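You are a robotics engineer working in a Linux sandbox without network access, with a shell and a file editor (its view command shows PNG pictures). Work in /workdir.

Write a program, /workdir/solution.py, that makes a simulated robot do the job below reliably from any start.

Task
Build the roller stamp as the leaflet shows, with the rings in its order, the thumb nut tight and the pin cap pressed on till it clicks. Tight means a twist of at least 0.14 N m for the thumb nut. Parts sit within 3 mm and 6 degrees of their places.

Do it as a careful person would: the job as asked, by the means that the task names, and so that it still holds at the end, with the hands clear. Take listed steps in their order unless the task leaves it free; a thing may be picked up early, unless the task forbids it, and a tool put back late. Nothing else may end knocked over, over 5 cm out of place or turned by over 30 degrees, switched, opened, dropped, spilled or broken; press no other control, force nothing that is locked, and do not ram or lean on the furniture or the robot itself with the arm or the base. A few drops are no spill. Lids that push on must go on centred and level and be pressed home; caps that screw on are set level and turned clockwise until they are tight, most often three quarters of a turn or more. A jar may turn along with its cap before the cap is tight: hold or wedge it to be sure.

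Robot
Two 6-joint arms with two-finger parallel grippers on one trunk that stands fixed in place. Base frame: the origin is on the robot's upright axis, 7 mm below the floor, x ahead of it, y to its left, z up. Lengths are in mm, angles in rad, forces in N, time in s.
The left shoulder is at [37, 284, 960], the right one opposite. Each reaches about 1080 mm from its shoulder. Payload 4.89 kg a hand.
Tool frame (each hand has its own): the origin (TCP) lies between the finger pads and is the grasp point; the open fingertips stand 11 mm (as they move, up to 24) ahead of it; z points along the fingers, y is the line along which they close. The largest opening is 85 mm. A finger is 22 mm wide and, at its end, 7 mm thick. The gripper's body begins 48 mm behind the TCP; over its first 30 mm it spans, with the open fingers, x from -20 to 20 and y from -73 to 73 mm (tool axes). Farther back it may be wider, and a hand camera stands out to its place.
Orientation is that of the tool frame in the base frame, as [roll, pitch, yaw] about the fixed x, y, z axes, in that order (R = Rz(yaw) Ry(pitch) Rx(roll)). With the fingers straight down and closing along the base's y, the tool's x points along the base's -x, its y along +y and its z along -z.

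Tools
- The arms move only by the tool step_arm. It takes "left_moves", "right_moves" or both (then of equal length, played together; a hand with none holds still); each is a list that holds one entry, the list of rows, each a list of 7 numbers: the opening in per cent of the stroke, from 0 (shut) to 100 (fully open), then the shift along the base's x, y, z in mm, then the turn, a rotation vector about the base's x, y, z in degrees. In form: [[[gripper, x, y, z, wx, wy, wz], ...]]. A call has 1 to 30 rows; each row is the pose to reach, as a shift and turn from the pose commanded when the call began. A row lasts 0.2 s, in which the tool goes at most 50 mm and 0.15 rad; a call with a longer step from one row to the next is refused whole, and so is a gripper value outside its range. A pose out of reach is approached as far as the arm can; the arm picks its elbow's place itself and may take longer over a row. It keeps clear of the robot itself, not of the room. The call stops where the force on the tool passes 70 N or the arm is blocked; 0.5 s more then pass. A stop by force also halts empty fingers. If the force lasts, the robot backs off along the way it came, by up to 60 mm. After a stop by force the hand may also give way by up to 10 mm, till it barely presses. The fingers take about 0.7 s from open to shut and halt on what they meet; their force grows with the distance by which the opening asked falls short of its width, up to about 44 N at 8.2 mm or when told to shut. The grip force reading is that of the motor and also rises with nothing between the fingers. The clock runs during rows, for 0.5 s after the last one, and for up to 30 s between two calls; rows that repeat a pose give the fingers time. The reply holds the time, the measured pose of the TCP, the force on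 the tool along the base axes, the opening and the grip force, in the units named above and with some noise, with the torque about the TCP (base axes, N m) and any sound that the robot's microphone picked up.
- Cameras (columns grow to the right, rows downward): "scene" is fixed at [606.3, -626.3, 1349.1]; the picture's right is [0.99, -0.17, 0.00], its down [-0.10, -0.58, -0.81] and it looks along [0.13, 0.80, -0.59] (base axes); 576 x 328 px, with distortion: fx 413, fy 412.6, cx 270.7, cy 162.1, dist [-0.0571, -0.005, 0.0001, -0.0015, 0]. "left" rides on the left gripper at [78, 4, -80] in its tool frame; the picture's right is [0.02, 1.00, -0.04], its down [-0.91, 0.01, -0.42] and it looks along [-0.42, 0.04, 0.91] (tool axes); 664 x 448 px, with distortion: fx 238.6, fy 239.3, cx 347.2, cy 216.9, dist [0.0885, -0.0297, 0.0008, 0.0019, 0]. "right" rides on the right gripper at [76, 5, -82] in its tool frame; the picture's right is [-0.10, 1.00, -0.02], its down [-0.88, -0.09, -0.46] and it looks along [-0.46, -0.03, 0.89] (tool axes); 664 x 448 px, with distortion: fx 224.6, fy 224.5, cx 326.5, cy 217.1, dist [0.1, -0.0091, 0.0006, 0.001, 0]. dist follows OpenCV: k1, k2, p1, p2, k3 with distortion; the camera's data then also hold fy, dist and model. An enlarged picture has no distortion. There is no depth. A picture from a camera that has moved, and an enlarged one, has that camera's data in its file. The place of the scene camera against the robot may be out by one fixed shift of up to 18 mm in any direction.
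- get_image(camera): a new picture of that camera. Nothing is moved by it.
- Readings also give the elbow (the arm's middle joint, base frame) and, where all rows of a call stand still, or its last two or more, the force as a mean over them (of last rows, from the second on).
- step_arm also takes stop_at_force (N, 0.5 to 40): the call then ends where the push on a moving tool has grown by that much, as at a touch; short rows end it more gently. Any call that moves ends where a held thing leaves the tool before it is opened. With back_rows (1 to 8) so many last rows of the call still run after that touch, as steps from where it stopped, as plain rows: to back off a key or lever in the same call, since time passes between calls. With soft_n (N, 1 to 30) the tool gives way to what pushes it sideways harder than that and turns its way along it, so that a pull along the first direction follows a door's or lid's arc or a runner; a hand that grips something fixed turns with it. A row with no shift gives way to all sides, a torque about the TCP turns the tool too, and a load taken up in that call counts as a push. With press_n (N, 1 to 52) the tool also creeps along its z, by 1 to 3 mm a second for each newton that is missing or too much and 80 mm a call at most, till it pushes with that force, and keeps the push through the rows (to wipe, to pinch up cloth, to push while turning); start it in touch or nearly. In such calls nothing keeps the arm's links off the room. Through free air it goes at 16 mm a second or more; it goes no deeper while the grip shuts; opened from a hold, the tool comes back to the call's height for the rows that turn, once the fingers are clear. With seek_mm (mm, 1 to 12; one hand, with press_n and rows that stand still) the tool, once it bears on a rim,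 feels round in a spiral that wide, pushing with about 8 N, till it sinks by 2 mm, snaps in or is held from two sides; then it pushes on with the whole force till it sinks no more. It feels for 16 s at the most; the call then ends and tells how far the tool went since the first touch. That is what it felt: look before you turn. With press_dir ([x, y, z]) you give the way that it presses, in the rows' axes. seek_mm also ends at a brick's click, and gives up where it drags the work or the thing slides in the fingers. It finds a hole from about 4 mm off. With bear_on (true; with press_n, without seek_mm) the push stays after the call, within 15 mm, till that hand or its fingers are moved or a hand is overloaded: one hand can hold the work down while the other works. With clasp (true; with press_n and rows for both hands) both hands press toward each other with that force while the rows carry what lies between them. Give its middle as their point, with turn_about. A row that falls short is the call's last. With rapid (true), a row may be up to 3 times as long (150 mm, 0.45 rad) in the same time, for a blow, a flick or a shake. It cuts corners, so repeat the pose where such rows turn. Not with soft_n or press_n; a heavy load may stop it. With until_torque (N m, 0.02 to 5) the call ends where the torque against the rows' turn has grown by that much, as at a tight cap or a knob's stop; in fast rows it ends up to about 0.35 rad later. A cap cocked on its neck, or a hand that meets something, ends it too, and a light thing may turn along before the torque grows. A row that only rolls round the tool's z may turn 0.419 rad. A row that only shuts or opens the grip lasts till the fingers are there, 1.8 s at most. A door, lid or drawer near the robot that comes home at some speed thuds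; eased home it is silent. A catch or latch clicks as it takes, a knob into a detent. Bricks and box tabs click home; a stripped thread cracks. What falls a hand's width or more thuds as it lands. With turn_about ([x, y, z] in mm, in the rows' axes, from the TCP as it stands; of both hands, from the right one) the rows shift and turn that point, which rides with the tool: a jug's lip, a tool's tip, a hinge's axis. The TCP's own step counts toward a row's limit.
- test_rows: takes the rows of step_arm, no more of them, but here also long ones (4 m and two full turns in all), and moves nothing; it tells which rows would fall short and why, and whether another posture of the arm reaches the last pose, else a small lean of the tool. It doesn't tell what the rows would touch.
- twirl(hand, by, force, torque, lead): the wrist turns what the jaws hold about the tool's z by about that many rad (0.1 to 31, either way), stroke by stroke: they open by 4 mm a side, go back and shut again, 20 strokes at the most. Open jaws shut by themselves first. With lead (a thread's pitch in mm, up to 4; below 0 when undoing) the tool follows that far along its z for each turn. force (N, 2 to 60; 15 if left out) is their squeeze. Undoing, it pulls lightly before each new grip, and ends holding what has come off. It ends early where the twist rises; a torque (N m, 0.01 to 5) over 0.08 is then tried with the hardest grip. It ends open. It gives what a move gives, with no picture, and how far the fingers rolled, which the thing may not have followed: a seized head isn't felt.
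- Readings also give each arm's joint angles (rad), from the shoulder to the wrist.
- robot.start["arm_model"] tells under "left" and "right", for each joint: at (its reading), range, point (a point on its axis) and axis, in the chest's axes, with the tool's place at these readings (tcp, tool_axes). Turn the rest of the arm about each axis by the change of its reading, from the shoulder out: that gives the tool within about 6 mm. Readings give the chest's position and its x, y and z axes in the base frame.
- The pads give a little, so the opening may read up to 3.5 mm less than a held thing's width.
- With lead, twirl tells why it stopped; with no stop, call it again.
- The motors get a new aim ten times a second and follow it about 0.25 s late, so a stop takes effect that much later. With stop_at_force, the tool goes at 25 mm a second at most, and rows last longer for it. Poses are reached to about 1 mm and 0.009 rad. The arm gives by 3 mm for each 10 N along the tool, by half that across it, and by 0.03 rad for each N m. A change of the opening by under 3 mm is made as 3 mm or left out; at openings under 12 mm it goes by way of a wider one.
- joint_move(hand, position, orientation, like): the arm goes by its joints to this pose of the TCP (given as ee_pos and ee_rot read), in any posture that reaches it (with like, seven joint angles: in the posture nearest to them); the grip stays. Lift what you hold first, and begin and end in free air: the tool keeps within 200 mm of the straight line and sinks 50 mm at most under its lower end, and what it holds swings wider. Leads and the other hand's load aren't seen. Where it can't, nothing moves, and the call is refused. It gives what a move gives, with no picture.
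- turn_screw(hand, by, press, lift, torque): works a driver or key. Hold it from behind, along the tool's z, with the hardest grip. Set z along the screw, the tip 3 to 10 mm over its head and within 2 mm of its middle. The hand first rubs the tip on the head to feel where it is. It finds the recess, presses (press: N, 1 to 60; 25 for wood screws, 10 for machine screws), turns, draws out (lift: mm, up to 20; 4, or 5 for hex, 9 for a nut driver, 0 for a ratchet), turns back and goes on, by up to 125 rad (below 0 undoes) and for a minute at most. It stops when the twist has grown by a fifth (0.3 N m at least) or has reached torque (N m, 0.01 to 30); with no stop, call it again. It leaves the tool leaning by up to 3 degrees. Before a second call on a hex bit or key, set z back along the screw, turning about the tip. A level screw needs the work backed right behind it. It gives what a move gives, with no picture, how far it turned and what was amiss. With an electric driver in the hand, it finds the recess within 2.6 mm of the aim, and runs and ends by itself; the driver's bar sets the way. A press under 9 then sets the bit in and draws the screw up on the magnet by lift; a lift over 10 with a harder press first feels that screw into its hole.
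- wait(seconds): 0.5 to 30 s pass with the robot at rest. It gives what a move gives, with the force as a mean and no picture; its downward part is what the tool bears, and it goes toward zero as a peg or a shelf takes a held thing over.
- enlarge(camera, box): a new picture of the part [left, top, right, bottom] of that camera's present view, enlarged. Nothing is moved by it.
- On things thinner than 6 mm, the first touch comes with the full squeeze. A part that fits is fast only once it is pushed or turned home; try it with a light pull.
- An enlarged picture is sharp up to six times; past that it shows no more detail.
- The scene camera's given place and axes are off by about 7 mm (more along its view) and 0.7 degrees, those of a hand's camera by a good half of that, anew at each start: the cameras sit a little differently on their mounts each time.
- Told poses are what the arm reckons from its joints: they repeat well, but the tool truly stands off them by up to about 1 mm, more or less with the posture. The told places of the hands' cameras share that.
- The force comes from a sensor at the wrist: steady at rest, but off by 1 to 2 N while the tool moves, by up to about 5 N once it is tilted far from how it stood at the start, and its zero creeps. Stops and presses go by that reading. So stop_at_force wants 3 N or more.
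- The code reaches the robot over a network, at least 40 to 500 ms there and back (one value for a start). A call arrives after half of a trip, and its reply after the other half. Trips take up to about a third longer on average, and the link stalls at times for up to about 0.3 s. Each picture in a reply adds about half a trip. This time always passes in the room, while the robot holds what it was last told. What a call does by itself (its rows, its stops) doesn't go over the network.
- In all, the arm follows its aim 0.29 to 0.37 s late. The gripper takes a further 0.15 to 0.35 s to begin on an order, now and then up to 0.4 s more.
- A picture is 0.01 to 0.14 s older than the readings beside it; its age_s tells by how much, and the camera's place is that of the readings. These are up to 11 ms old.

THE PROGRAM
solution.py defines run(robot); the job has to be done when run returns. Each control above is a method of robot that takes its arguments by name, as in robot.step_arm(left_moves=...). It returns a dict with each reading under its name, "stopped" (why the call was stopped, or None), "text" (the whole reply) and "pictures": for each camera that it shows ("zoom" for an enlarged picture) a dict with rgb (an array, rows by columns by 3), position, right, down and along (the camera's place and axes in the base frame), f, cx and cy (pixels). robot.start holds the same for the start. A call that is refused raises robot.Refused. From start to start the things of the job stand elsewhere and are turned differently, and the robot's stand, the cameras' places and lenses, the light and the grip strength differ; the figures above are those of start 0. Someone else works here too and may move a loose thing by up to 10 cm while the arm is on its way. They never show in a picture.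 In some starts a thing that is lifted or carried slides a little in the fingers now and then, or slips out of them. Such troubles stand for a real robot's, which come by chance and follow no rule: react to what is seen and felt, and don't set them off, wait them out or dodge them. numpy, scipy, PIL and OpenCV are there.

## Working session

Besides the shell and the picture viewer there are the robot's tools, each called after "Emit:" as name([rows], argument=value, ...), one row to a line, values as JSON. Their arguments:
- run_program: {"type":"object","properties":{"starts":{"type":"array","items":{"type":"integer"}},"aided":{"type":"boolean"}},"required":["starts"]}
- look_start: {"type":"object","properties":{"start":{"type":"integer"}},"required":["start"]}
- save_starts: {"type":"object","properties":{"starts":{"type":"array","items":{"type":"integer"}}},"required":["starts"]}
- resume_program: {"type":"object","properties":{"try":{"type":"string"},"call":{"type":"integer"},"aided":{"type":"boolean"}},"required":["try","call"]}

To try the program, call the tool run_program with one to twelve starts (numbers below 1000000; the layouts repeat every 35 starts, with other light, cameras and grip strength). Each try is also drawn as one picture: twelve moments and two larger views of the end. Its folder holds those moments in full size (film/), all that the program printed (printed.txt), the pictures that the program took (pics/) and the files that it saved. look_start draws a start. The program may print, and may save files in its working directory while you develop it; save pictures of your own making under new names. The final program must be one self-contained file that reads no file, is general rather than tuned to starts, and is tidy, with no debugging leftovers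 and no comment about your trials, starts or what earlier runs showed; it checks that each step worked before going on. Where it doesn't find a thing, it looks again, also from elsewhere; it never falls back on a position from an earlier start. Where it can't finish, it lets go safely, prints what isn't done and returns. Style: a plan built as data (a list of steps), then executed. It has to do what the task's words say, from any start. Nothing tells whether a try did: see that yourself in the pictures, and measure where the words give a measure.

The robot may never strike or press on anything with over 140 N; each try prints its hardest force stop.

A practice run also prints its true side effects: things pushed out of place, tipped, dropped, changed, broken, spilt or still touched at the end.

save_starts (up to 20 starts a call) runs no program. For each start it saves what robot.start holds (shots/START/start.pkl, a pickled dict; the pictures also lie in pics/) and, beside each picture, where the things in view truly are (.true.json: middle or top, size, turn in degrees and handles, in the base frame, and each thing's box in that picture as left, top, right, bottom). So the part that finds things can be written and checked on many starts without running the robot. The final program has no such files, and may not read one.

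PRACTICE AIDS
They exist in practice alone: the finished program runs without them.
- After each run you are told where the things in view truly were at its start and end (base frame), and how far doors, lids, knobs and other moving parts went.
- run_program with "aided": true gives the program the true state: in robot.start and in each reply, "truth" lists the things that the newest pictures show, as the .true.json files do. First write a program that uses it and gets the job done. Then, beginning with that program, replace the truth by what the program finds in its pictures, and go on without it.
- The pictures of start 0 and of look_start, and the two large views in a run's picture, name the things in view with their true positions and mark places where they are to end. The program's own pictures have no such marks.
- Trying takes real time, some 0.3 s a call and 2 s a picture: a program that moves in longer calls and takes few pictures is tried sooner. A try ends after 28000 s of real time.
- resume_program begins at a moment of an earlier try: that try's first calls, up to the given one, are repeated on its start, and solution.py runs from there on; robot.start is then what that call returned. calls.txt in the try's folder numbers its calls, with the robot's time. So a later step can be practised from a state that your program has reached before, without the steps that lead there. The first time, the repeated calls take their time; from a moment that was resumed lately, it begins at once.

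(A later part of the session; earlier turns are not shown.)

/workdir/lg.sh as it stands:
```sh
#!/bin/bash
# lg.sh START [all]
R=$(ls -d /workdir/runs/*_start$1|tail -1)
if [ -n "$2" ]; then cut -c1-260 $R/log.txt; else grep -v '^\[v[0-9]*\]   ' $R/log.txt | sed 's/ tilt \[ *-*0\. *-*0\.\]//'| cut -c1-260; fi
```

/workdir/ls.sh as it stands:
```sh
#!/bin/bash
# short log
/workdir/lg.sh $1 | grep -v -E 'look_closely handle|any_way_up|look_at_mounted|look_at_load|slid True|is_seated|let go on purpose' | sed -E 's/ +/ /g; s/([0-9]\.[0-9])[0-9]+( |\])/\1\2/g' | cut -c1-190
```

Emit:
run_program(starts=[8,13], aided=true)

```text
start 8: the program ran to its end; ended at 2044 s after 835 calls; force stops 0; side effects: none; picture: runs/025_start8/film.png
truly, at the start (base frame, mm): roller stamp handle middle [857.0, 14.0, 777.0], turned -93.0 degrees; roller hub middle [768.0, -46.0, 764.0], turned 148.0 degrees; blue bone ring middle [671.0, 183.0, 746.0], turned 103.0 degrees; red heart ring middle [774.0, -179.0, 746.0], turned 126.0 degrees; yellow paw ring middle [736.0, -269.0, 746.0], turned -116.0 degrees; green dot ring middle [680.0, -11.0, 746.0], turned 158.0 degrees; side disc middle [853.0, -233.0, 744.0], turned 87.0 degrees; ink roller middle [873.0, -126.0, 765.0], turned 51.0 degrees; thumb nut middle [743.0, -112.0, 747.0], turned 42.0 degrees; pin cap middle [746.0, 47.0, 747.0], turned 67.0 degrees; battery lamp middle [740.0, 299.0, 775.0], turned -114.0 degrees; yellow baby t-shirt middle [819.0, -492.0, 763.0], its own corners (two of the hem, then the upper outer ends) [[790.0, -538.0, 742.0], [761.0, -478.0, 742.0], [791.0, -443.0, 741.0], [883.0, -572.0, 741.0]], the middle of its top edge [812.0, -463.0, 770.0], 28% lying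 open; light box case middle [878.0, 370.0, 786.0], turned -91.0 degrees; light box lid middle [878.0, 215.0, 755.0], turned -83.0 degrees; red kennel layer middle [736.0, 538.0, 785.0], turned -88.0 degrees; green grass layer middle [764.0, 539.0, 785.0], turned -88.0 degrees
truly, at the end (base frame, mm): roller stamp handle middle [665.0, -153.0, 777.0], turned 99.0 degrees; blue bone ring middle [660.0, -123.0, 758.0], turned 83.0 degrees; red heart ring middle [660.0, -123.0, 768.0], turned 85.0 degrees; yellow paw ring middle [660.0, -123.0, 779.0], turned -157.0 degrees; green dot ring middle [660.0, -122.0, 790.0], turned 83.0 degrees; side disc middle [661.0, -123.0, 800.0], turned -160.0 degrees; ink roller middle [655.0, -87.0, 773.0], turned 16.0 degrees; thumb nut middle [661.0, -123.0, 817.0], turned 135.0 degrees; pin cap middle [775.0, 56.0, 747.0], turned -20.0 degrees; battery lamp middle [740.0, 299.0, 775.0], turned -114.0 degrees; red kennel layer middle [736.0, 538.0, 785.0], turned -88.0 degrees; green grass layer middle [764.0, 539.0, 785.0], turned -88.0 degrees; teal tree layer middle [793.0, 540.0, 785.0], turned -88.0 degrees; yellow baby t-shirt middle [819.0, -492.0, 763.0], its own corners (two of the hem, then the upper outer ends) [[790.0, -538.0, 742.0], [761.0, -478.0, 742.0], [791.0, -443.0, 741.0], [883.0, -572.0, 741.0]], the middle of its top edge [812.0, -463.0, 770.0], 28% lying open; white diffuser middle [821.0, 541.0, 785.0], turned -88.0 degrees; light box case middle [878.0, 370.0, 786.0], turned -91.0 degrees
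Setback in the step 'put ring 1 on the hub': let go on purpose.
Setback in the step 'put ring 1 on the hub': the right hand was stopped: stopped in row 3 (right hand): the held thing left the tool; the commanded pose is now the measured one.
Setback in the step 'put ring 2 on the hub': the right hand was stopped: stopped in row 3 (right hand): the held thing left the tool; the commanded pose is now the measured one.
Setback in the step 'put ring 3 on the hub': the right hand was stopped: stopped in row 5 (right hand): the held thing left the tool; the commanded pose is now the measured one.
Setback in the step 'put the side disc on the axle': the fingers did not close on the side disc.
Setback in the step 'set the thumb nut on the thread': let go on purpose.
Setback in the step 'put the ink roller on the pin': let go on purpose.
Setback in the step 'tumble pin cap': the fingers did not close on the pin cap.
Setback in the step 'tumble pin cap': the fingers did not close on the pin cap.
Not done: tumble pin cap; set the pin cap on the pin; press the pin cap on till it clicks; take the hands away.

start 13: the program ran to its end; ended at 2875 s after 1371 calls; force stops 0; side effects: none; picture: runs/025_start13/film.png
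truly, at the start (base frame, mm): roller stamp handle middle [865.0, 56.0, 778.0], turned 162.0 degrees; roller hub middle [865.0, -47.0, 764.0], turned 102.0 degrees; red heart ring middle [860.0, -230.0, 745.0], turned 18.0 degrees; blue bone ring middle [794.0, 242.0, 745.0], turned 27.0 degrees; yellow paw ring middle [720.0, 32.0, 745.0], turned -30.0 degrees; green dot ring middle [889.0, 218.0, 745.0], turned 61.0 degrees; side disc middle [743.0, -120.0, 743.0], turned 89.0 degrees; ink roller middle [794.0, 184.0, 765.0], turned 161.0 degrees; thumb nut middle [663.0, 121.0, 746.0], turned 133.0 degrees; pin cap middle [727.0, 196.0, 746.0], turned 57.0 degrees; yellow baby t-shirt middle [887.0, -359.0, 761.0], its own corners (two of the hem, then the upper outer ends) [[865.0, -410.0, 740.0], [828.0, -354.0, 740.0], [852.0, -315.0, 740.0], [962.0, -430.0, 740.0]], the middle of its top edge [876.0, -332.0, 769.0], 28% lying open; battery lamp middle [695.0, 409.0, 773.0], turned -38.0 degrees; light box lid middle [835.0, 346.0, 753.0], turned -90.0 degrees; light box case middle [804.0, 496.0, 784.0], turned -84.0 degrees; red kennel layer middle [611.0, 620.0, 783.0], turned -72.0 degrees
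truly, at the end (base frame, mm): roller stamp handle middle [672.0, -102.0, 778.0], turned 90.0 degrees; red heart ring middle [671.0, -71.0, 757.0], turned 179.0 degrees; blue bone ring middle [671.0, -70.0, 768.0], turned 179.0 degrees; yellow paw ring middle [671.0, -70.0, 780.0], turned -1.0 degrees; green dot ring middle [671.0, -70.0, 791.0], turned -3.0 degrees; side disc middle [672.0, -70.0, 801.0], turned 125.0 degrees; ink roller middle [672.0, -31.0, 773.0], turned 51.0 degrees; thumb nut middle [672.0, -70.0, 821.0], turned 68.0 degrees; pin cap middle [695.0, 238.0, 746.0], turned -151.0 degrees; battery lamp middle [695.0, 409.0, 773.0], turned -38.0 degrees; light box case middle [804.0, 496.0, 784.0], turned -84.0 degrees; light box lid middle [835.0, 346.0, 753.0], turned -90.0 degrees; yellow baby t-shirt middle [887.0, -359.0, 761.0], its own corners (two of the hem, then the upper outer ends) [[865.0, -410.0, 740.0], [828.0, -354.0, 740.0], [852.0, -315.0, 740.0], [962.0, -430.0, 740.0]], the middle of its top edge [876.0, -332.0, 769.0], 28% lying open
Setback in the step 'lay the handle where both hands can work on it': the left hand was stopped: stopped in row 11 (left hand): the held thing left the tool; the commanded pose is now the measured one.
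Setback in the step 'lay the handle where both hands can work on it': the handle is no longer where it was.
Setback in the step 'put the hub on the axle': the left hand was stopped: stopped in row 1 (left hand): the held thing left the tool; the commanded pose is now the measured one.
Setback in the step 'put ring 2 on the hub': let go on purpose.
Setback in the step 'put ring 4 on the hub': the left hand was stopped: stopped in row 3 (left hand): the held thing left the tool; the commanded pose is now the measured one.
Setback in the step 'put the side disc on the axle': the side disc is no longer where it was.
Setback in the step 'set the thumb nut on the thread': let go on purpose.
Setback in the step 'set the thumb nut on the thread': something is in the way of taking the thumb nut.
Setback in the step 'set the thumb nut on the thread': the thumb nut is no longer where it was.
Setback in the step 'set the thumb nut on the thread': something is in the way of taking the thumb nut.
Setback in the step 'set the thumb nut on the thread': the thumb nut is no longer where it was.
Setback in the step 'put the ink roller on the pin': let go on purpose.
Setback in the step 'set the pin cap on the pin': the fingers did not close on the pin cap.
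Setback in the step 'set the pin cap on the pin': the fingers did not close on the pin cap.
Setback in the step 'set the pin cap on the pin': the fingers did not close on the pin cap.
Setback in the step 'set the pin cap on the pin': the fingers did not close on the pin cap.
Setback in the step 'set the pin cap on the pin': the left hand was stopped: stopped in row 18 (left hand): the held thing left the tool; the commanded pose is now the measured one.
Setback in the step 'set the pin cap on the pin': the pin cap is no longer where it was.
Setback in the step 'set the pin cap on the pin': there is no way to bring the pin cap to its seat.
Setback in the step 'set the pin cap on the pin': there is no way to bring the pin cap to its seat.
Not done: set the pin cap on the pin; press the pin cap on till it clicks; take the hands away.
```

```bash
cd /workdir && ./ls.sh 8 | grep -v -E 'transfer .* None' | cut -c1-175 | sed -n 5,140p
```

```text
[v14] transfer handle ('left', '[858.9 39.4 768.9] yaw -93.5', '[ 669.9 -176.3 767.3] yaw 100.0 tilt [0. 0.]', 'w26 cost 26 awk 4.0 2.0')
[v17] ===== 3 tumble hub call 49 real 88
[v17] TUMBLE hub side
[v17] transfer hub ('right', '[774.8 -51.2 787.8] yaw -32.5 tilt [-24.1 15.3]', '[ 676.7 -285. 768.3] yaw 180.0 tilt [-49.6 -0. ]', 'w18 cost 35 awk 8.4 9.4')
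[v17] transfer hub ('left', '[768.4 -36.2 786.2] yaw 87.5 tilt [ -1.5 -36.8 ]', '[684.0 82.5 770.7] yaw -150.0 tilt [-38.0 -21.9]', 'w18 cost 29 awk 6.5 7.8')
[v17] transfer hub ('left', '[759.0 -41.1 786.2] yaw 147.5 tilt [ 31.0 -19.7]', '[684.0 82.5 770.7] yaw -150.0 tilt [-38.0 -21.9]', 'w18 cost 28 awk 5.2 7.8')
[v18] look_closely hub [767.5 -45.5 741.5] yaw -32.2 sup 0.9 TRUE [768. -46.] z [740.0, 788.0] yaw 148.0
[v19] look_closely hub [767.3 -45.4 741.3 ] yaw -32.3 sup 0.9 TRUE [768. -46.] z [740.0, 788.0] yaw 148.0
[v19] ===== 4 put the hub on the axle call 66 real 129
[v26] inspect hub spot [663. 78. 756.4] score 0.7 middle [661.7 76. 757.1] tilt 105.5 foot 742.7 TRUE [661. 78.] z [722.0, 787.0] yaw 88.0 tilt 105
[v26] transfer hub ('right', '[669.5 79.2 771.2] yaw -166.5', '[662.8 90.7 768.8] yaw -39.1 tilt [ 0. -0.]', 'w18 cost 51 awk 0.3 2.2')
[v26] transfer hub ('left', '[661.6 75.9 770.7] yaw 112.4', '[670.2 86.4 768.4] yaw -120.2 tilt [ 0. -0.]', 'w48 cost 51 awk 1.0 1.5')
[v27] look_closely hub [639.8 69.8 763.1] yaw -93.0 tilt [51.2 20.3] up -0.3 sup 0.8 TRUE [661. 78.] z [722.0, 787.0] yaw 88.0 tilt 105
[v28] look_closely hub [639.9 70.1 762.6] yaw -93.3 tilt [51.3 20.2] up -0.3 sup 0.9 TRUE [661. 78.] z [722.0, 787.0] yaw 88.0 tilt 105
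[v28] transfer hub ('left', '[653.9 95.5 768.8] yaw 150.0 tilt [ 31.9 -18.4]', '[681.3 85.9 783.2] yaw -119.9 tilt [-22.3 -38.0]', 'w18 cost 24 awk 5.3 7.3')
[v29] look_closely hub [692.3 75.2 757.6] yaw 59.5 tilt [-50.0 27.9] up -0.0 sup 0.5 TRUE [671. 88.] z [722.0, 787.0] yaw -144.0 tilt 105
[v30] look_closely hub [693.1 74.6 760. ] yaw 51.3 tilt [-50.0 27.3] up -0.1 sup 0.5 TRUE [671. 88.] z [722.0, 787.0] yaw -144.0 tilt 105
[v30] transfer hub ('right', '[674.9 74.6 793.2] yaw -120.4', '[ 660.5 -117.7 799.2] yaw -105.0 tilt [-1.1 -5.6]', 'w18 cost 7 awk 0.6 6.8')
[v31] look_closely hub [679.3 81.8 742.3] yaw -142.9 tilt [-0.1 -0.1 ] sup 0.9 TRUE [679. 83.] z [740.0, 788.0] yaw 37.0
[v32] look_closely hub [679.0 81.9 741.9] yaw -143.0 tilt [-0.1 -0.0] sup 0.9 TRUE [679. 83.] z [740.0, 788.0] yaw 37.0
[v37] seated True [-0.5 -0.3 1.1]
[v37] ===== 5 put ring 1 on the hub call 140 real 273
[v37] transfer blue ring ('left', '[671.4 182.7 765.0] yaw -176.4', '[ 660.9 -119.4 777.1] yaw 94.9 tilt [0. 0.]', 'w48 cost 1 awk 0.3 1.1')
[v38] look_closely blue ring [671.0 183.1 742.0] yaw -16.7 sup 0.9 TRUE [671. 183.] z [740.0, 751.0] yaw 103.0
[v39] look_closely blue ring [671.0 183.1 741.9 ] yaw -16.7 sup 0.9 TRUE [671. 183.] z [740.0, 751.0] yaw 103.0
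[v42] DROP blue ring 0
[v44] seated False [ 0.7 -2.0 0.3]
[v51] inspect blue ring spot [699. -93. 756.4] score 0.9 middle [698.7 -91.5 752.8] tilt 10.3 foot 743.3 TRUE [699. -92.] z [738.0, 762.0] yaw -6.0 tilt 10
[v51] transfer blue ring ('right', '[698.7 -91.5 772.2] yaw -165.2', '[762.2 -32.0 764.9] yaw -160.0 tilt [8.2 6.0]', 'w48 cost 16 awk 0.0 1.3')
[v52] look_closely blue ring [697.5 -93.5 746.4 ] yaw 54.9 tilt [8.9 5.2] sup 0.9 TRUE [699. -92.] z [738.0, 762.0] yaw -6.0 tilt 10
[v53] look_closely blue ring [697.5 -93.4 746.0] yaw 54.8 tilt [9.0 5.3] sup 0.9 TRUE [699. -92.] z [738.0, 762.0] yaw -6.0 tilt 10
[v53] PRINT Setback in the step 'put ring 1 on the hub': the right hand was stopped: stopped in row 3 (right hand): the held thing left the tool; the commanded pose is now the
[v55] seated False [-1.3 2.9 -0.8]
[v62] inspect blue ring spot [762. -24. 756.4] score 0.8 middle [766.1 -24.5 748.0] tilt 0.1 foot 742.5 TRUE [766. -24.] z [740.0, 751.0] yaw -4.0
[v62] transfer blue ring ('right', '[766.1 -24.5 767.4] yaw -164.0', '[ 660.0 -119.5 778.5] yaw -86.3 tilt [ 0.0 -0.1]', 'w48 cost 2 awk 0.1 1.6')
[v63] look_closely blue ring [766.2 -24.3 742. ] yaw 56.0 tilt [-0.0 0.0] sup 0.9 TRUE [766. -24.] z [740.0, 751.0] yaw -4.0
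[v64] look_closely blue ring [766.2 -24.1 741.6] yaw 56.1 tilt [-0.0 0.1 ] sup 0.9 TRUE [766. -24.] z [740.0, 751.0] yaw -4.0
[v69] seated True [0.2 0.4 1.1]
[v69] ===== 6 put ring 2 on the hub call 244 real 434
[v69] transfer red ring ('right', '[ 773.3 -180.3 765.5] yaw -175.0', '[ 660.8 -119.3 788.5 ] yaw -99.8 tilt [0. 0.]', 'w48 cost 1 awk 0.1 1.3')
[v70] look_closely red ring [ 773.2 -180.0 741.7 ] yaw 5.5 sup 0.9 TRUE [ 774. -179.] z [740.0, 751.0] yaw 126.0
[v71] look_closely red ring [ 773.1 -179.6 741.5] yaw 5.5 sup 0.9 TRUE [ 774. -179.] z [740.0, 751.0] yaw 126.0
[v71] PRINT Setback in the step 'put ring 2 on the hub': the right hand was stopped: stopped in row 3 (right hand): the held thing left the tool; the commanded pose is now the
[v73] seated False [-0.1 1.7 -1.3]
[v80] inspect red ring spot [ 768. -183. 756.4] score 0.8 middle [ 774.7 -185.5 748.0] tilt 0.0 foot 742.6 TRUE [ 775. -186.] z [740.0, 751.0] yaw 152.0
[v80] transfer red ring ('right', '[ 774.7 -185.5 767.4] yaw -168.2', '[ 660.3 -119.6 788.2] yaw 120.1 tilt [0.0 0.0]', 'w48 cost 2 awk 0.1 1.5')
[v81] look_closely red ring [ 775. -186.7 741.9] yaw 31.7 tilt [-0.0 0.0] sup 0.9 TRUE [ 775. -186.] z [740.0, 751.0] yaw 152.0
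[v82] look_closely red ring [ 774.6 -186.6 741.5] yaw 31.7 tilt [0.0 0.0] sup 0.9 TRUE [ 775. -186.] z [740.0, 751.0] yaw 152.0
[v87] seated True [ 0.3 -0.0 0.9]
[v87] ===== 7 put ring 3 on the hub call 305 real 526
[v87] transfer yellow ring ('right', '[ 736.2 -270.1 765.5] yaw -176.7', '[ 660.2 -119.0 799.3] yaw -99.3 tilt [0. 0.]', 'w48 cost 1 awk 0.0 1.3')
[v88] look_closely yellow ring [ 736.1 -269.7 741.8] yaw 3.8 sup 0.9 TRUE [ 736. -269.] z [740.0, 751.0] yaw -116.0
[v89] look_closely yellow ring [ 735.9 -269.6 741.5] yaw 3.8 sup 0.9 TRUE [ 736. -269.] z [740.0, 751.0] yaw -116.0
[v89] PRINT Setback in the step 'put ring 3 on the hub': the right hand was stopped: stopped in row 5 (right hand): the held thing left the tool; the commanded pose is now the
[v91] seated False [ 1.3 1.6 -0.4]
[v98] inspect yellow ring spot [ 717. -231. 756.4] score 0.9 middle [ 719.9 -235.6 748.1] tilt 0.3 foot 742.5 TRUE [ 721. -235.] z [740.0, 751.0] yaw -96.0
[v98] transfer yellow ring ('right', '[ 719.9 -235.6 767.5 ] yaw -176.1', '[ 660.1 -119.5 800.0] yaw 120.8 tilt [-0.0 0.3]', 'w48 cost 2 awk 0.0 1.5')
[v99] look_closely yellow ring [ 720.1 -235.0 741.8] yaw 24.0 tilt [-0.0 0.1] sup 0.9 TRUE [ 721. -235.] z [740.0, 751.0] yaw -96.0
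[v100] look_closely yellow ring [ 720.1 -234.9 741.5] yaw 24.0 tilt [-0.0 0.0] sup 0.9 TRUE [ 721. -235.] z [740.0, 751.0] yaw -96.0
[v105] seated True [-0.0 -0.0 1.2]
[v105] ===== 8 put ring 4 on the hub call 365 real 613
[v105] transfer green ring ('left', '[679.9 -11.4 765.0] yaw -161.4', '[ 660.3 -119.1 810.1] yaw 120.7 tilt [0. 0.]', 'w48 cost 1 awk 0.9 0.6')
[v106] look_closely green ring [679.8 -11.2 742.0] yaw -21.9 sup 0.9 TRUE [680. -11.] z [740.0, 751.0] yaw 158.0
[v107] look_closely green ring [679.5 -11.0 742.0] yaw -22.0 sup 0.9 TRUE [680. -11.] z [740.0, 751.0] yaw 158.0
[v112] seated True [-0.3 -0.2 1. ]
[v112] ===== 9 tumble side disc call 395 real 671
[v112] TUMBLE side disc side
[v112] transfer side disc ('right', '[ 845.1 -223.4 766.3] yaw 127.3 tilt [ 22.3 -29.2]', '[ 715.2 -300. 772.8] yaw 180.0 tilt [-43.8 0. ]', 'w40 cost 26 awk 6.2 8.2')
[v112] transfer side disc ('right', '[ 840.2 -235.0 766.3] yaw -172.7 tilt [36.5 4.6]', '[ 715.2 -300. 772.8] yaw -180.0 tilt [-43.8 0. ]', 'w40 cost 25 awk 5.1 8.2')
[v113] look_closely side disc [ 852.2 -233. 741.2] yaw 7.3 sup 0.9 TRUE [ 853. -233.] z [740.0, 748.0] yaw 87.0
[v114] look_closely side disc [ 851.9 -233.2 741.0] yaw 7.3 sup 0.9 TRUE [ 853. -233.] z [740.0, 748.0] yaw 87.0
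[v114] ===== 10 put the side disc on the axle call 409 real 728
[v121] inspect side disc spot [ 693. -297. 768.4] score 0.7 middle [ 692.5 -300.0 762.3] tilt 89.3 foot 742.6 TRUE [ 693. -300.] z [737.0, 783.0] yaw 90.0 tilt 90
[v121] transfer side disc ('right', '[ 713.8 -300.0 774.9] yaw -179.9 tilt [-43.8 -0.0]', '[ 677.8 -302.0 765.4] yaw -170.3 tilt [35.8 6.0]', 'w40 cost 25 awk 8.1 5.2')
[v121] transfer side disc ('right', '[ 672.9 -300.1 779.5] yaw -179.9 tilt [36.8 0.0]', '[ 686.1 -286.5 763.5] yaw -129.6 tilt [-28.3 -34.0]', 'w40 cost 24 awk 5.0 7.2')
[v122] look_closely side disc [ 696.0 -300.0 760.9] yaw -88.7 tilt [-57.3 -0.0] up -0.0 sup 0.9 TRUE [ 693. -300.] z [737.0, 783.0] yaw 90.0 tilt 90
[v123] look_closely side disc [ 696.4 -300.2 760.8] yaw -70.5 tilt [-57.1 -1.5] up -0.1 sup 0.9 TRUE [ 693. -300.] z [737.0, 783.0] yaw 90.0 tilt 90
[v123] PRINT Setback in the step 'put the side disc on the axle': the fingers did not close on the side disc.
[v130] inspect side disc spot [ 720. -300. 756.4] score 0.9 middle [ 722.9 -305.4 745.1 ] tilt 0.3 foot 741.3 TRUE [ 722. -305.] z [740.0, 750.0] yaw 126.0 tilt 178
[v130] transfer side disc ('right', '[ 722.9 -305.4 765.9] yaw -175.0', '[ 660.5 -118.9 822.0] yaw -105.0 tilt [-0.2 -0.2]', 'w40 cost 1 awk 0.1 1.2')
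[v131] look_closely side disc [ 722.6 -305.3 741.2] yaw 5.0 tilt [-0.0 -0.0] sup 1.0 TRUE [ 722. -305.] z [740.0, 750.0] yaw 126.0 tilt 178
[v132] look_closely side disc [ 722.7 -305.1 741.0] yaw 5.0 tilt [-0.0 0.0] sup 0.9 TRUE [ 722. -305.] z [740.0, 750.0] yaw 126.0 tilt 178
[v137] seated True [ 0.4 -0.3 0.1]
[v137] ===== 11 tumble thumb nut call 479 real 837
[v137] TUMBLE thumb nut side
[v137] transfer thumb nut ('right', '[ 752.9 -113.2 767.5] yaw 179.3 tilt [-28.6 0.3]', '[ 748.5 -143.4 763.5] yaw -60.0 tilt [-24.8 42.9]', 'w25 cost 124 awk 5.8 106.0')
[v137] transfer thumb nut ('left', '[ 749.7 -100.8 766.4] yaw 59.3 tilt [-18.7 -31.6]', '[682.4 -2.0 767.4] yaw -150.0 tilt [-38.0 -21.9]', 'w25 cost 28 awk 8.4 8.5')
[v137] transfer thumb nut ('right', '[ 749.5 -125.7 762.3] yaw 119.3 tilt [-24.3 43.2]', '[ 753.9 -130.9 767.5] yaw -30.0 tilt [-24.8 14.3]', 'w25 cost 23 awk 8.7 7.5')
[v138] look_closely thumb nut [ 742.5 -113.0 740.2] yaw -4.2 sup 0.7 TRUE [ 743. -112.] z [740.0, 754.0] yaw 42.0
[v139] look_closely thumb nut [ 742.5 -112.7 739.7] yaw -3.5 sup 0.8 TRUE [ 743. -112.] z [740.0, 754.0] yaw 42.0
[v139] TUMBLE thumb nut down
[v139] transfer thumb nut ('right', '[ 728.4 -116.5 774.5] yaw 149.9 tilt [ 24.7 -14.3]', '[ 745.4 -168.3 762.1] yaw 119.7 tilt [-24.5 42.9]', 'w25 cost 91 awk 65.1 8.4')
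[v140] look_closely thumb nut [ 735.9 -120.5 752.9] yaw -119.6 tilt [ 50.1 -27.6] up 0.0 sup 0.7 TRUE [ 742. -123.] z [737.0, 769.0] yaw -121.0 tilt 90
[v141] look_closely thumb nut [ 736.9 -120.8 753.4 ] yaw -117.7 tilt [ 50.2 -27.5 ] up -0.0 sup 0.8 TRUE [ 742. -123.] z [737.0, 769.0] yaw -121.0 tilt 90
[v141] ===== 12 set the thumb nut on the thread call 515 real 927
[v148] inspect thumb nut spot [ 732. -147. 750.4] score 0.8 middle [ 734.7 -150.2 746.7] tilt 178.9 foot 739.7 TRUE [ 734. -149.] z [741.0, 756.0] yaw -166.0 tilt 178
[v148] transfer thumb nut ('left', '[ 739.0 -129.7 761.3] yaw -102.0 tilt [-10.3 -48.5]', '[ 754.2 -143.1 773.8] yaw 59.2 tilt [-14.9 -25.0]', 'w25 cost 57 awk 40.6 7.7')
[v148] transfer thumb nut ('right', '[ 741.3 -156.2 768.2] yaw -42.0 tilt [-21.2 19.1]', '[ 757.7 -162.6 761.9] yaw 120.9 tilt [-25.6 42.7]', 'w25 cost 24 awk 6.5 9.0')
[v149] look_closely thumb nut [ 734.8 -149.8 754.2] yaw 78.0 tilt [0.0 0.4] up -1.0 sup 0.8 TRUE [ 734. -149.] z [741.0, 756.0] yaw -166.0 tilt 178
[v150] look_closely thumb nut [ 735.5 -150.1 754.7] yaw 78.0 tilt [ 0.7 -1.7 ] up -1.0 sup 0.7 TRUE [ 734. -149.] z [741.0, 756.0] yaw -166.0 tilt 178
[v150] transfer thumb nut ('right', '[ 739.9 -131.4 768.8] yaw 120.8 tilt [ 14.6 -24.6]', '[ 757. -162.2 762.7] yaw 119.8 tilt [-24.2 42.2]', 'w25 cost 101 awk 81.6 8.5')
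[v150] transfer thumb nut ('right', '[ 746.5 -142.5 773.4] yaw 120.8', '[ 741.1 -149.9 772.2] yaw 179.8 tilt [0. 0.]', 'w25 cost 73 awk 1.4 0.2')
[v151] look_closely thumb nut [ 752.2 -148.7 753. ] yaw -149.3 tilt [-29.6 49.0] up 0.0 sup 0.9 TRUE [ 748. -142.] z [735.0, 771.0] yaw 31.0 tilt 90
[v152] look_closely thumb nut [ 751.7 -148.5 753.9] yaw -149.9 tilt [-28.9 49.4] up 0.0 sup 0.9 TRUE [ 748. -142.] z [735.0, 771.0] yaw 31.0 tilt 90
[v152] transfer thumb nut ('right', '[ 727.6 -149.4 768.4 ] yaw 179.5 tilt [28.6 -0.2]', '[ 757.1 -162.3 762.5] yaw 120.0 tilt [-24.5 42.5]', 'w25 cost 35 awk 14.9 8.6')
[v153] look_closely thumb nut [ 749.2 -151.5 753.6] yaw -88.3 tilt [-57.2 -1.3] up -0.0 sup 0.8 TRUE [ 742. -151.] z [735.0, 771.0] yaw 90.0 tilt 90
[v154] look_closely thumb nut [ 749. -151.3 753.3 ] yaw -89.7 tilt [-57.2 -0.7] up 0.0 sup 0.8 TRUE [ 742. -151.] z [735.0, 771.0] yaw 90.0 tilt 90
[v154] transfer thumb nut ('right', '[ 750.1 -150.7 768.2] yaw -165.0', '[ 661.3 -120.1 839.1] yaw -165.0 tilt [-0.4 0.2]', 'w25 cost 0 awk 0.1 0.1')
[v155] look_closely thumb nut [ 750.3 -150.3 740.0] yaw 180.0 tilt [ 0.6 -1.2 ] sup 0.9 TRUE [ 750. -150.] z [740.0, 754.0] yaw 65.0
[v156] look_closely thumb nut [ 749.7 -150.6 740.8] yaw 180.0 tilt [0.1 0.4] sup 0.8 TRUE [ 750. -150.] z [740.0, 754.0] yaw 65.0
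[v159] DROP thumb nut 2
[v161] seated False [ 1.5 1.8 -1.3]
[v168] inspect thumb nut spot [678. -57. 750.4] score 0.8 middle [679.0 -54.2 746.5] tilt 179.1 foot 739.5 TRUE [678. -53.] z [740.0, 754.0] yaw -72.0 tilt 180
[v168] transfer thumb nut ('right', '[687.9 -54.6 767.7] yaw -2.7 tilt [-28.6 1.3]', '[672.5 -7.0 762.2] yaw 150.4 tilt [-42.8 24.3]', 'w25 cost 44 awk 25.7 9.9')
[v168] transfer thumb nut ('right', '[669.4 -35.5 761.1] yaw -62.7 tilt [ 22.7 -44.0]', '[697.1 -18.9 773.9 ] yaw -29.6 tilt [-25.4 14.4]', 'w25 cost 29 awk 13.9 7.1')
[v168] transfer thumb nut ('left', '[685.8 -43.6 765.5] yaw 57.3 tilt [-19.8 -31. ]', '[670.4 -8.6 765.5] yaw -149.2 tilt [-37.7 -22.5 ]', 'w25 cost 24 awk 7.2 8.2')
[v169] look_closely thumb nut [679.4 -52.7 754.6] yaw -2.7 tilt [-0.3 -0.6] up -1.0 sup 0.8 TRUE [678. -53.] z [740.0, 754.0] yaw -72.0 tilt 180
[v170] look_closely thumb nut [679.6 -51.6 755.0] yaw -2.8 tilt [0.3 0.8] up -1.0 sup 0.8 TRUE [678. -53.] z [740.0, 754.0] yaw -72.0 tilt 180
[v170] transfer thumb nut ('right', '[641.8 -26.6 770.4 ] yaw -149.4 tilt [24.6 14.5]', '[652.8 -2.7 762.6] yaw -59.9 tilt [ 24.5 -42.3]', 'w25 cost 116 awk 95.9 8.7')
[v170] transfer thumb nut ('right', '[653.0 -20.0 774.9] yaw -149.4', '[651.1 -15.0 772.2] yaw -179.9 tilt [ 0. -0.]', 'w25 cost 74 awk 2.7 0.5')
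[v170] transfer thumb nut ('left', '[654.8 -18.9 775.3] yaw 120.6', '[653.2 -15.0 772.6 ] yaw 90.1 tilt [ 0. -0.]', 'w13 cost 73 awk 0.7 1.3')
[v171] look_closely thumb nut [658.8 -14.3 755.2] yaw 119.3 tilt [-49.5 -28.6] up 0.0 sup 0.9 TRUE [653. -18.] z [735.0, 771.0] yaw 121.0 tilt 90
[v172] look_closely thumb nut [658.4 -13.7 755.5 ] yaw 117.7 tilt [-50.1 -27.6] up 0.0 sup 0.9 TRUE [653. -18.] z [735.0, 771.0] yaw 121.0 tilt 90
[v172] transfer thumb nut ('left', '[634.1 -15.3 768.9] yaw -180.0 tilt [36.8 0.0]', '[666.6 -3.5 765.7] yaw -120.2 tilt [-22.0 -37.8]', 'w25 cost 24 awk 5.5 7.4')
[v173] look_closely thumb nut [658.3 -26.4 754.1] yaw 90.9 tilt [-57.2 -0.6] up -0.0 sup 0.8 TRUE [652. -26.] z [740.0, 766.0] yaw 90.0 tilt 90
[v174] look_closely thumb nut [659.5 -26.8 753.2] yaw 88.7 tilt [-57.2 0.8] up 0.0 sup 0.9 TRUE [652. -26.] z [740.0, 766.0] yaw 90.0 tilt 90
[v174] transfer thumb nut ('right', '[660.4 -14.9 768.0] yaw -150.0', '[ 658.6 -120.4 839.3] yaw -165.0 tilt [0.3 0.4]', 'w25 cost 0 awk 0.1 0.1')
[v175] look_closely thumb nut [660.3 -15.2 740.3] yaw 120.0 tilt [1.4 0.5] sup 0.8 TRUE [660. -15.] z [740.0, 754.0] yaw 151.0
[v176] look_closely thumb nut [660.4 -15.2 740.8] yaw 120.0 tilt [-0.1 0.5] sup 0.9 TRUE [660. -15.] z [740.0, 754.0] yaw 151.0
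[v181] seated True [ 0.1 -0.2 -0.5]
[v181] ===== 13 put the ink roller on the pin call 695 real 1300
[v181] transfer ink roller ('right', '[ 872.2 -126.6 792.7] yaw -164.4', '[653.3 -83.4 801.8] yaw -90.0 tilt [0. 0.]', 'w24 cost 16 awk 1.5 14.6')
[v182] look_closely ink roller [ 872.6 -126.1 741.3 ] yaw 0.6 sup 0.9 TRUE [ 873. -126.] z [740.0, 790.0] yaw 51.0
[v183] look_closely ink roller [ 872.6 -126.2 741.2] yaw 0.6 sup 0.9 TRUE [ 873. -126.] z [740.0, 790.0] yaw 51.0
[v186] DROP ink roller 0
[v188] seated False [0.7 1.7 0.1]
```

```bash
cd /workdir && ./ls.sh 8 | grep -v -E 'transfer .* None' | cut -c1-175 | sed -n '/tumble pin cap/,$p'; ./lg.sh 8 all | grep -E '^\[v(71|89|123)\]' | cut -c1-200; ./lg.sh 8 all | grep -B6 'SETBACK in\|PRINT.*did not close on the pin cap' | grep -A6 -B1 'look_closely pin' | cut -c1-200 | tail -20
```

```text
[v207] ===== 14 tumble pin cap call 791 real 1533
[v207] TUMBLE pin cap side
[v207] transfer pin cap ('left', '[751.8 62.4 767.7] yaw -109.6 tilt [-12.3 -34.7 ]', '[683.4 43.5 764.8] yaw 30.0 tilt [-38.0 -21.9]', 'w15 cost 64 awk 10.2 43.7')
[v207] transfer pin cap ('left', '[735.1 59.4 767.7] yaw 130.4 tilt [ 23.8 -28.0]', '[713.4 58.5 764.8] yaw -150.0 tilt [-38.0 -21.9]', 'w15 cost 23 awk 5.6 8.7')
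[v207] transfer pin cap ('left', '[729.4 43.4 767.7] yaw -169.6 tilt [36.2 6.6]', '[713.4 58.5 764.8] yaw -150.0 tilt [-38.0 -21.9]', 'w15 cost 23 awk 5.6 8.7')
[v208] look_closely pin cap [745.8 47.0 741.1] yaw 10.4 sup 0.9 TRUE [746. 47.] z [740.0, 754.0] yaw 67.0
[v209] look_closely pin cap [745.2 46.9 741.3] yaw 11.6 sup 0.9 TRUE [746. 47.] z [740.0, 754.0] yaw 67.0
[v209] PRINT Setback in the step 'tumble pin cap': the fingers did not close on the pin cap.
[v216] inspect pin cap spot [768. 54. 750.4] score 0.5 middle [768.7 54.6 748.5] tilt 0.1 foot 741.6 TRUE [768. 55.] z [740.0, 754.0] yaw -21.0
[v216] TUMBLE pin cap side
[v216] transfer pin cap ('left', '[777.9 68.3 769.0] yaw -123.9 tilt [-15.9 -23.7]', '[683.6 58.6 764.3] yaw 30.1 tilt [-42.8 -24.8]', 'w15 cost 124 awk 6.7 107.1')
[v216] transfer pin cap ('left', '[761.2 69.9 768.7] yaw 116.1 tilt [ 16.2 -33.0]', '[713.4 58.6 764.8] yaw -149.8 tilt [-37.9 -22.0]', 'w15 cost 24 awk 6.0 8.6')
[v216] transfer pin cap ('left', '[751.8 55.8 768.7] yaw 176.1 tilt [36.7 -2.5]', '[713.5 58.6 764.7] yaw -149.9 tilt [-38.0 -22.0]', 'w15 cost 23 awk 5.3 8.7')
[v217] look_closely pin cap [768.2 55.0 741.2] yaw -3.9 tilt [-0.1 -0.1] sup 0.9 TRUE [768. 55.] z [740.0, 754.0] yaw -21.0
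[v218] look_closely pin cap [767.4 55.4 741.5] yaw -5.4 tilt [-0.0 -0.0] sup 0.9 TRUE [768. 55.] z [740.0, 754.0] yaw -21.0
[v218] PRINT Setback in the step 'tumble pin cap': the fingers did not close on the pin cap.
[v218] PRINT Not done: tumble pin cap; set the pin cap on the pin; press the pin cap on till it clicks; take the hands away.
[v71] look_closely red ring [ 773.16 -179.69  741.52] yaw 5.5 tilt [0. 0.]  sup 0.971  TRUE [ 774. -179.] z [740.0, 751.0] yaw 126.0
[v71]   #252  r [80.2 -0.2  0.7 -0.7  0.  -0.1  0.2]  -> [ 772.5 -179.7  765.9] F [ 0.4 -0.2  0. ] Tz 0.04 w 68.3 
[v71]   #253  r [80.2  0.7  0.   0.4 -0.3  0.3 -0.2]  -> [ 773.6 -178.7  766.2] F [ 0.2 -0.4  0.1] Tz 0.04 w 68.3 
[v71]   #254  r [80.2 -0.4 -1.   0.1  0.   0.   0.2]  -> [ 773.5 -180.5  766.5] F [ 0.  -0.3 -0.2] Tz 0.02 w 68.3 
[v71]   #255  r [46.1  0.   0.   0.   0.   0.   0. ]  -> [ 773.6 -180.5  766.6] F [ 0.  -0.1  0. ] Tz 0.02 w 48.3 
[v71]   #256  r [46.1  0.   0.  92.  -0.  -0.  -0. ]  -> [ 773.2 -180.5  858.5] F [-0.2 -0.2 -1.1] Tz 0.01 w 37.5 stopped in row 3 (right hand): the held thing left the tool; the commanded pose is now
[v71] PRINT Setback in the step 'put ring 2 on the hub': the right hand was stopped: stopped in row 3 (right hand): the held thing left the tool; the commanded pose is now the measured one.
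[v71]   #257 wait r  {'seconds': 0.5} -> [ 773.3 -180.5  858.4] F [-0.3 -0.1 -1.2] Tz 0.01 w 40.5 
[v71]   #258 wait r  {'seconds': 0.5} -> [ 773.3 -180.5  858.4] F [-0.3 -0.2 -1.4] Tz 0.01 w 40.5 
[v71]   #259  r [57.1  0.   0.   0.   0.   0.   0. ]  -> [ 773.3 -180.5  858.4] F [-0.2 -0.4 -1.1] Tz 0.01 w 48.3 
[v71]   #260  r [57.1  0.   0.  41.6 -0.  -0.  -0. ]  -> [ 773.4 -180.5  900.2] F [ 0.1 -0.7 -0.9] Tz -0.02 w 48.3 
[v71]   #261  r [  57.1 -233.5 -209.3  129.8   -0.    -0.    -5.6]  -> [ 539.5 -389.7 1029.7] F [ 0.4 -0.1 -0.7] Tz 0.03 w 48.3 
[v71]   #262  r [  57.1  149.3  270.4 -171.2    0.2    0.1    0. ]  -> [ 688.6 -118.9  858.3] F [ 0.1 -0.7 -0.3] Tz 0.01 w 48.3 
[v71]   #263  r [57.1  0.   0.   0.   0.   0.   0. ]  -> [ 688.7 -119.3  858.6] F [ 0.3 -0.7 -0.2] Tz 0.01 w 48.3 
[v89] look_closely yellow ring [ 735.98 -269.62  741.58] yaw 3.8 tilt [0. 0.]  sup 0.96  TRUE [ 736. -269.] z [740.0, 751.0] yaw -116.0
[v89]   #313  r [46.1  0.   0.   0.   0.   0.   0. ]  -> [ 735.9 -269.5  767. ] F [-0.1 -0.3 -0.3] Tz 0.02 w 48.3 
[v89]   #314  r [46.1  0.   0.  91.9 -0.  -0.  -0. ]  -> [ 735.9 -269.7  858.9] F [-0.1 -0.4 -0.7] Tz 0.03 w 48.3 
[v89]   #315  r [ 46.1 -71.1 178.2   0.    0.1   0.   76.9]  -> [ 708.4 -201.4  859. ] F [ 0.5 -0.8 -0.7] Tz 0.01 w 37.5 stopped in row 5 (right hand): the held thing left the tool; the commanded pose
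[v89] PRINT Setback in the step 'put ring 3 on the hub': the right hand was stopped: stopped in row 5 (right hand): the held thing left the tool; the commanded pose is now the measured one.
[v89]   #316 wait r  {'seconds': 0.5} -> [ 708.5 -201.4  859. ] F [ 0.4 -0.7  0.2] Tz 0.02 w 40.5 
[v89]   #317 wait r  {'seconds': 0.5} -> [ 708.5 -201.4  859. ] F [ 0.2 -0.6 -0.4] Tz 0.01 w 40.5 
[v89]   #318  r [57.1  0.   0.   0.   0.   0.   0. ]  -> [ 708.4 -201.4  859. ] F [ 0.2 -0.4 -0.2] Tz 0.02 w 48.3 
[v89]   #319  r [57.1  0.   0.  41.   0.   0.  -0. ]  -> [ 708.1 -201.5  900.1] F [ 0.  -0.4 -0.3] Tz 0.01 w 48.3 
[v89]   #320  r [  57.1 -168.2 -188.3  129.9    0.1    0.3  -33.3]  -> [ 539.9 -389.8 1029.5] F [-0.4 -0.1 -0.1] Tz -0.01 w 48.3 
[v89]   #321  r [  57.1  148.3  270.8 -171.    -0.1   -0.2    0. ]  -> [ 688.1 -118.4  858.1] F [-0.4 -0.4 -0.2] Tz 0.03 w 48.3 
[v89]   #322  r [57.1  0.   0.   0.   0.   0.   0. ]  -> [ 688.2 -118.8  858.4] F [-0.4 -0.6 -0.2] Tz 0.03 w 48.3 
[v123] look_closely side disc [ 696.46 -300.26  760.81] yaw -70.5 tilt [-57.19  -1.59] up -0.1 sup 0.968  TRUE [ 693. -300.] z [737.0, 783.0] yaw 90.0 tilt 90
[v123]   #435  r [70.   0.4 -0.3  0.7  0.1  0.1  2.2]  -> [ 672.2 -301.   778.6] F [ 1.8 -0.6 -0.5] Tz 0.06 w 59.1 
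[v123]   #436  r [35.8  0.   0.   0.   0.   0.   0. ]  -> [ 672.2 -300.9  778.8] F [ 2.1 -0.8 -0.2] Tz 0.09 w 30.5 stopped in row 3 (right hand): the held thing left the tool; the commanded pose is no
[v123] PRINT Setback in the step 'put the side disc on the axle': the fingers did not close on the side disc.
[v123]   #437 wait r  {'seconds': 0.5} -> [ 672.2 -300.9  778.8] F [ 1.9 -0.5 -0.2] Tz 0.07 w 30.5 
[v123]   #438 wait r  {'seconds': 0.5} -> [ 672.2 -300.9  778.7] F [ 2.  -0.4 -0.2] Tz 0.05 w 30.5 
[v123]   #439  r [ 35.8   0.    0.  121.3   0.    0.   -0. ]  -> [ 672.3 -301.1  900.2] F [ 1.9 -0.6 -0.2] Tz 0.03 w 30.5 
[v123]   #440  r [  35.8 -132.4  -88.7  129.8   -0.5   40.1   -1.8]  -> [ 539.7 -389.  1029.5] F [ 0.1 -0.3 -0.9] Tz 0.0 w 30.5 
[v123]   #441  l [100.   0.   0.   0.   0.   0.   0.]  -> [ 540.   390.3 1030.1] F [0.5 1.  1.1] Tz 0.0 w 85.3 
[v123]   #442  l [100.   97.5 -73.5 -79.6  -0.   -0.5   0. ]  -> [637.4 316.5 950.5] F [0.2 1.1 1.3] Tz 0.02 w 85.3 
[v208] look_closely pin cap [745.87  47.05 741.15] yaw 10.4 tilt [0. 0.]  sup 0.936  TRUE [746.  47.] z [740.0, 754.0] yaw 67.0
[v208]   #797  l [40.9 -0.7  1.1  0.8  0.2  0.2 -0.1]  -> [729.2  44.7 823.8] F [ 1.5 -0.8 -1.7] Tz 0.18 w 34.3 
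[v208]   #798  l [ 40.9   0.    0.  -55.5   0.    0.    0. ] {'stop_at_force': 5} -> [728.8  44.9 768.1] F [ 1.2 -0.9 -1.9] Tz 0.18 w 34.3 
[v209] look_closely pin cap [745.24  46.92 741.34] yaw 11.6 tilt [0. 0.]  sup 0.935  TRUE [746.  47.] z [740.0, 754.0] yaw 67.0
[v209]   #800  l [40.9 -0.2 -1.4  0.4 -0.1 -0.1  1. ]  -> [728.8  43.  768.2] F [ 1.1 -0.7 -1.3] Tz 0.16 w 34.3 
[v209]   #801  l [6.8 0.  0.  0.  0.  0.  0. ]  -> [728.9  43.  768.4] F [ 1.3 -0.9 -1.8] Tz 0.18 w 4.9 
[v209] PRINT Setback in the step 'tumble pin cap': the fingers did not close on the pin cap.
--
[v217]   #826  l [ 40.9   0.    0.  -55.3   0.    0.    0. ] {'stop_at_force': 5} -> [752.   55.8 768.7] F [ 1.2 -0.8 -2. ] Tz 0.14 w 34.3 
[v218] look_closely pin cap [767.44  55.41 741.53] yaw -5.4 tilt [-0.01 -0.01]  sup 0.952  TRUE [768.  55.] z [740.0, 754.0] yaw -21.0
[v218]   #828  l [40.9 -1.4  1.2 -0.1 -0.2  0.  -1.5]  -> [750.6  57.7 768.8] F [ 1.2 -0.7 -2. ] Tz 0.13 w 34.3 
[v218]   #829  l [40.9 -0.  -0.7 -0.2  0.2  0.4 -0. ]  -> [750.7  56.1 768.5] F [ 0.8 -0.6 -2. ] Tz 0.13 w 34.3 
[v218]   #830  l [40.9 -0.1  0.9  0.1  0.2 -0.3  0. ]  -> [750.6  57.7 768.6] F [ 1.3 -0.8 -1.9] Tz 0.16 w 34.3 
[v218]   #831  l [6.8 0.  0.  0.  0.  0.  0. ]  -> [750.5  57.7 768.6] F [ 1.  -1.1 -1.6] Tz 0.17 w 5.1 
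[v218] PRINT Setback in the step 'tumble pin cap': the fingers did not close on the pin cap.
```

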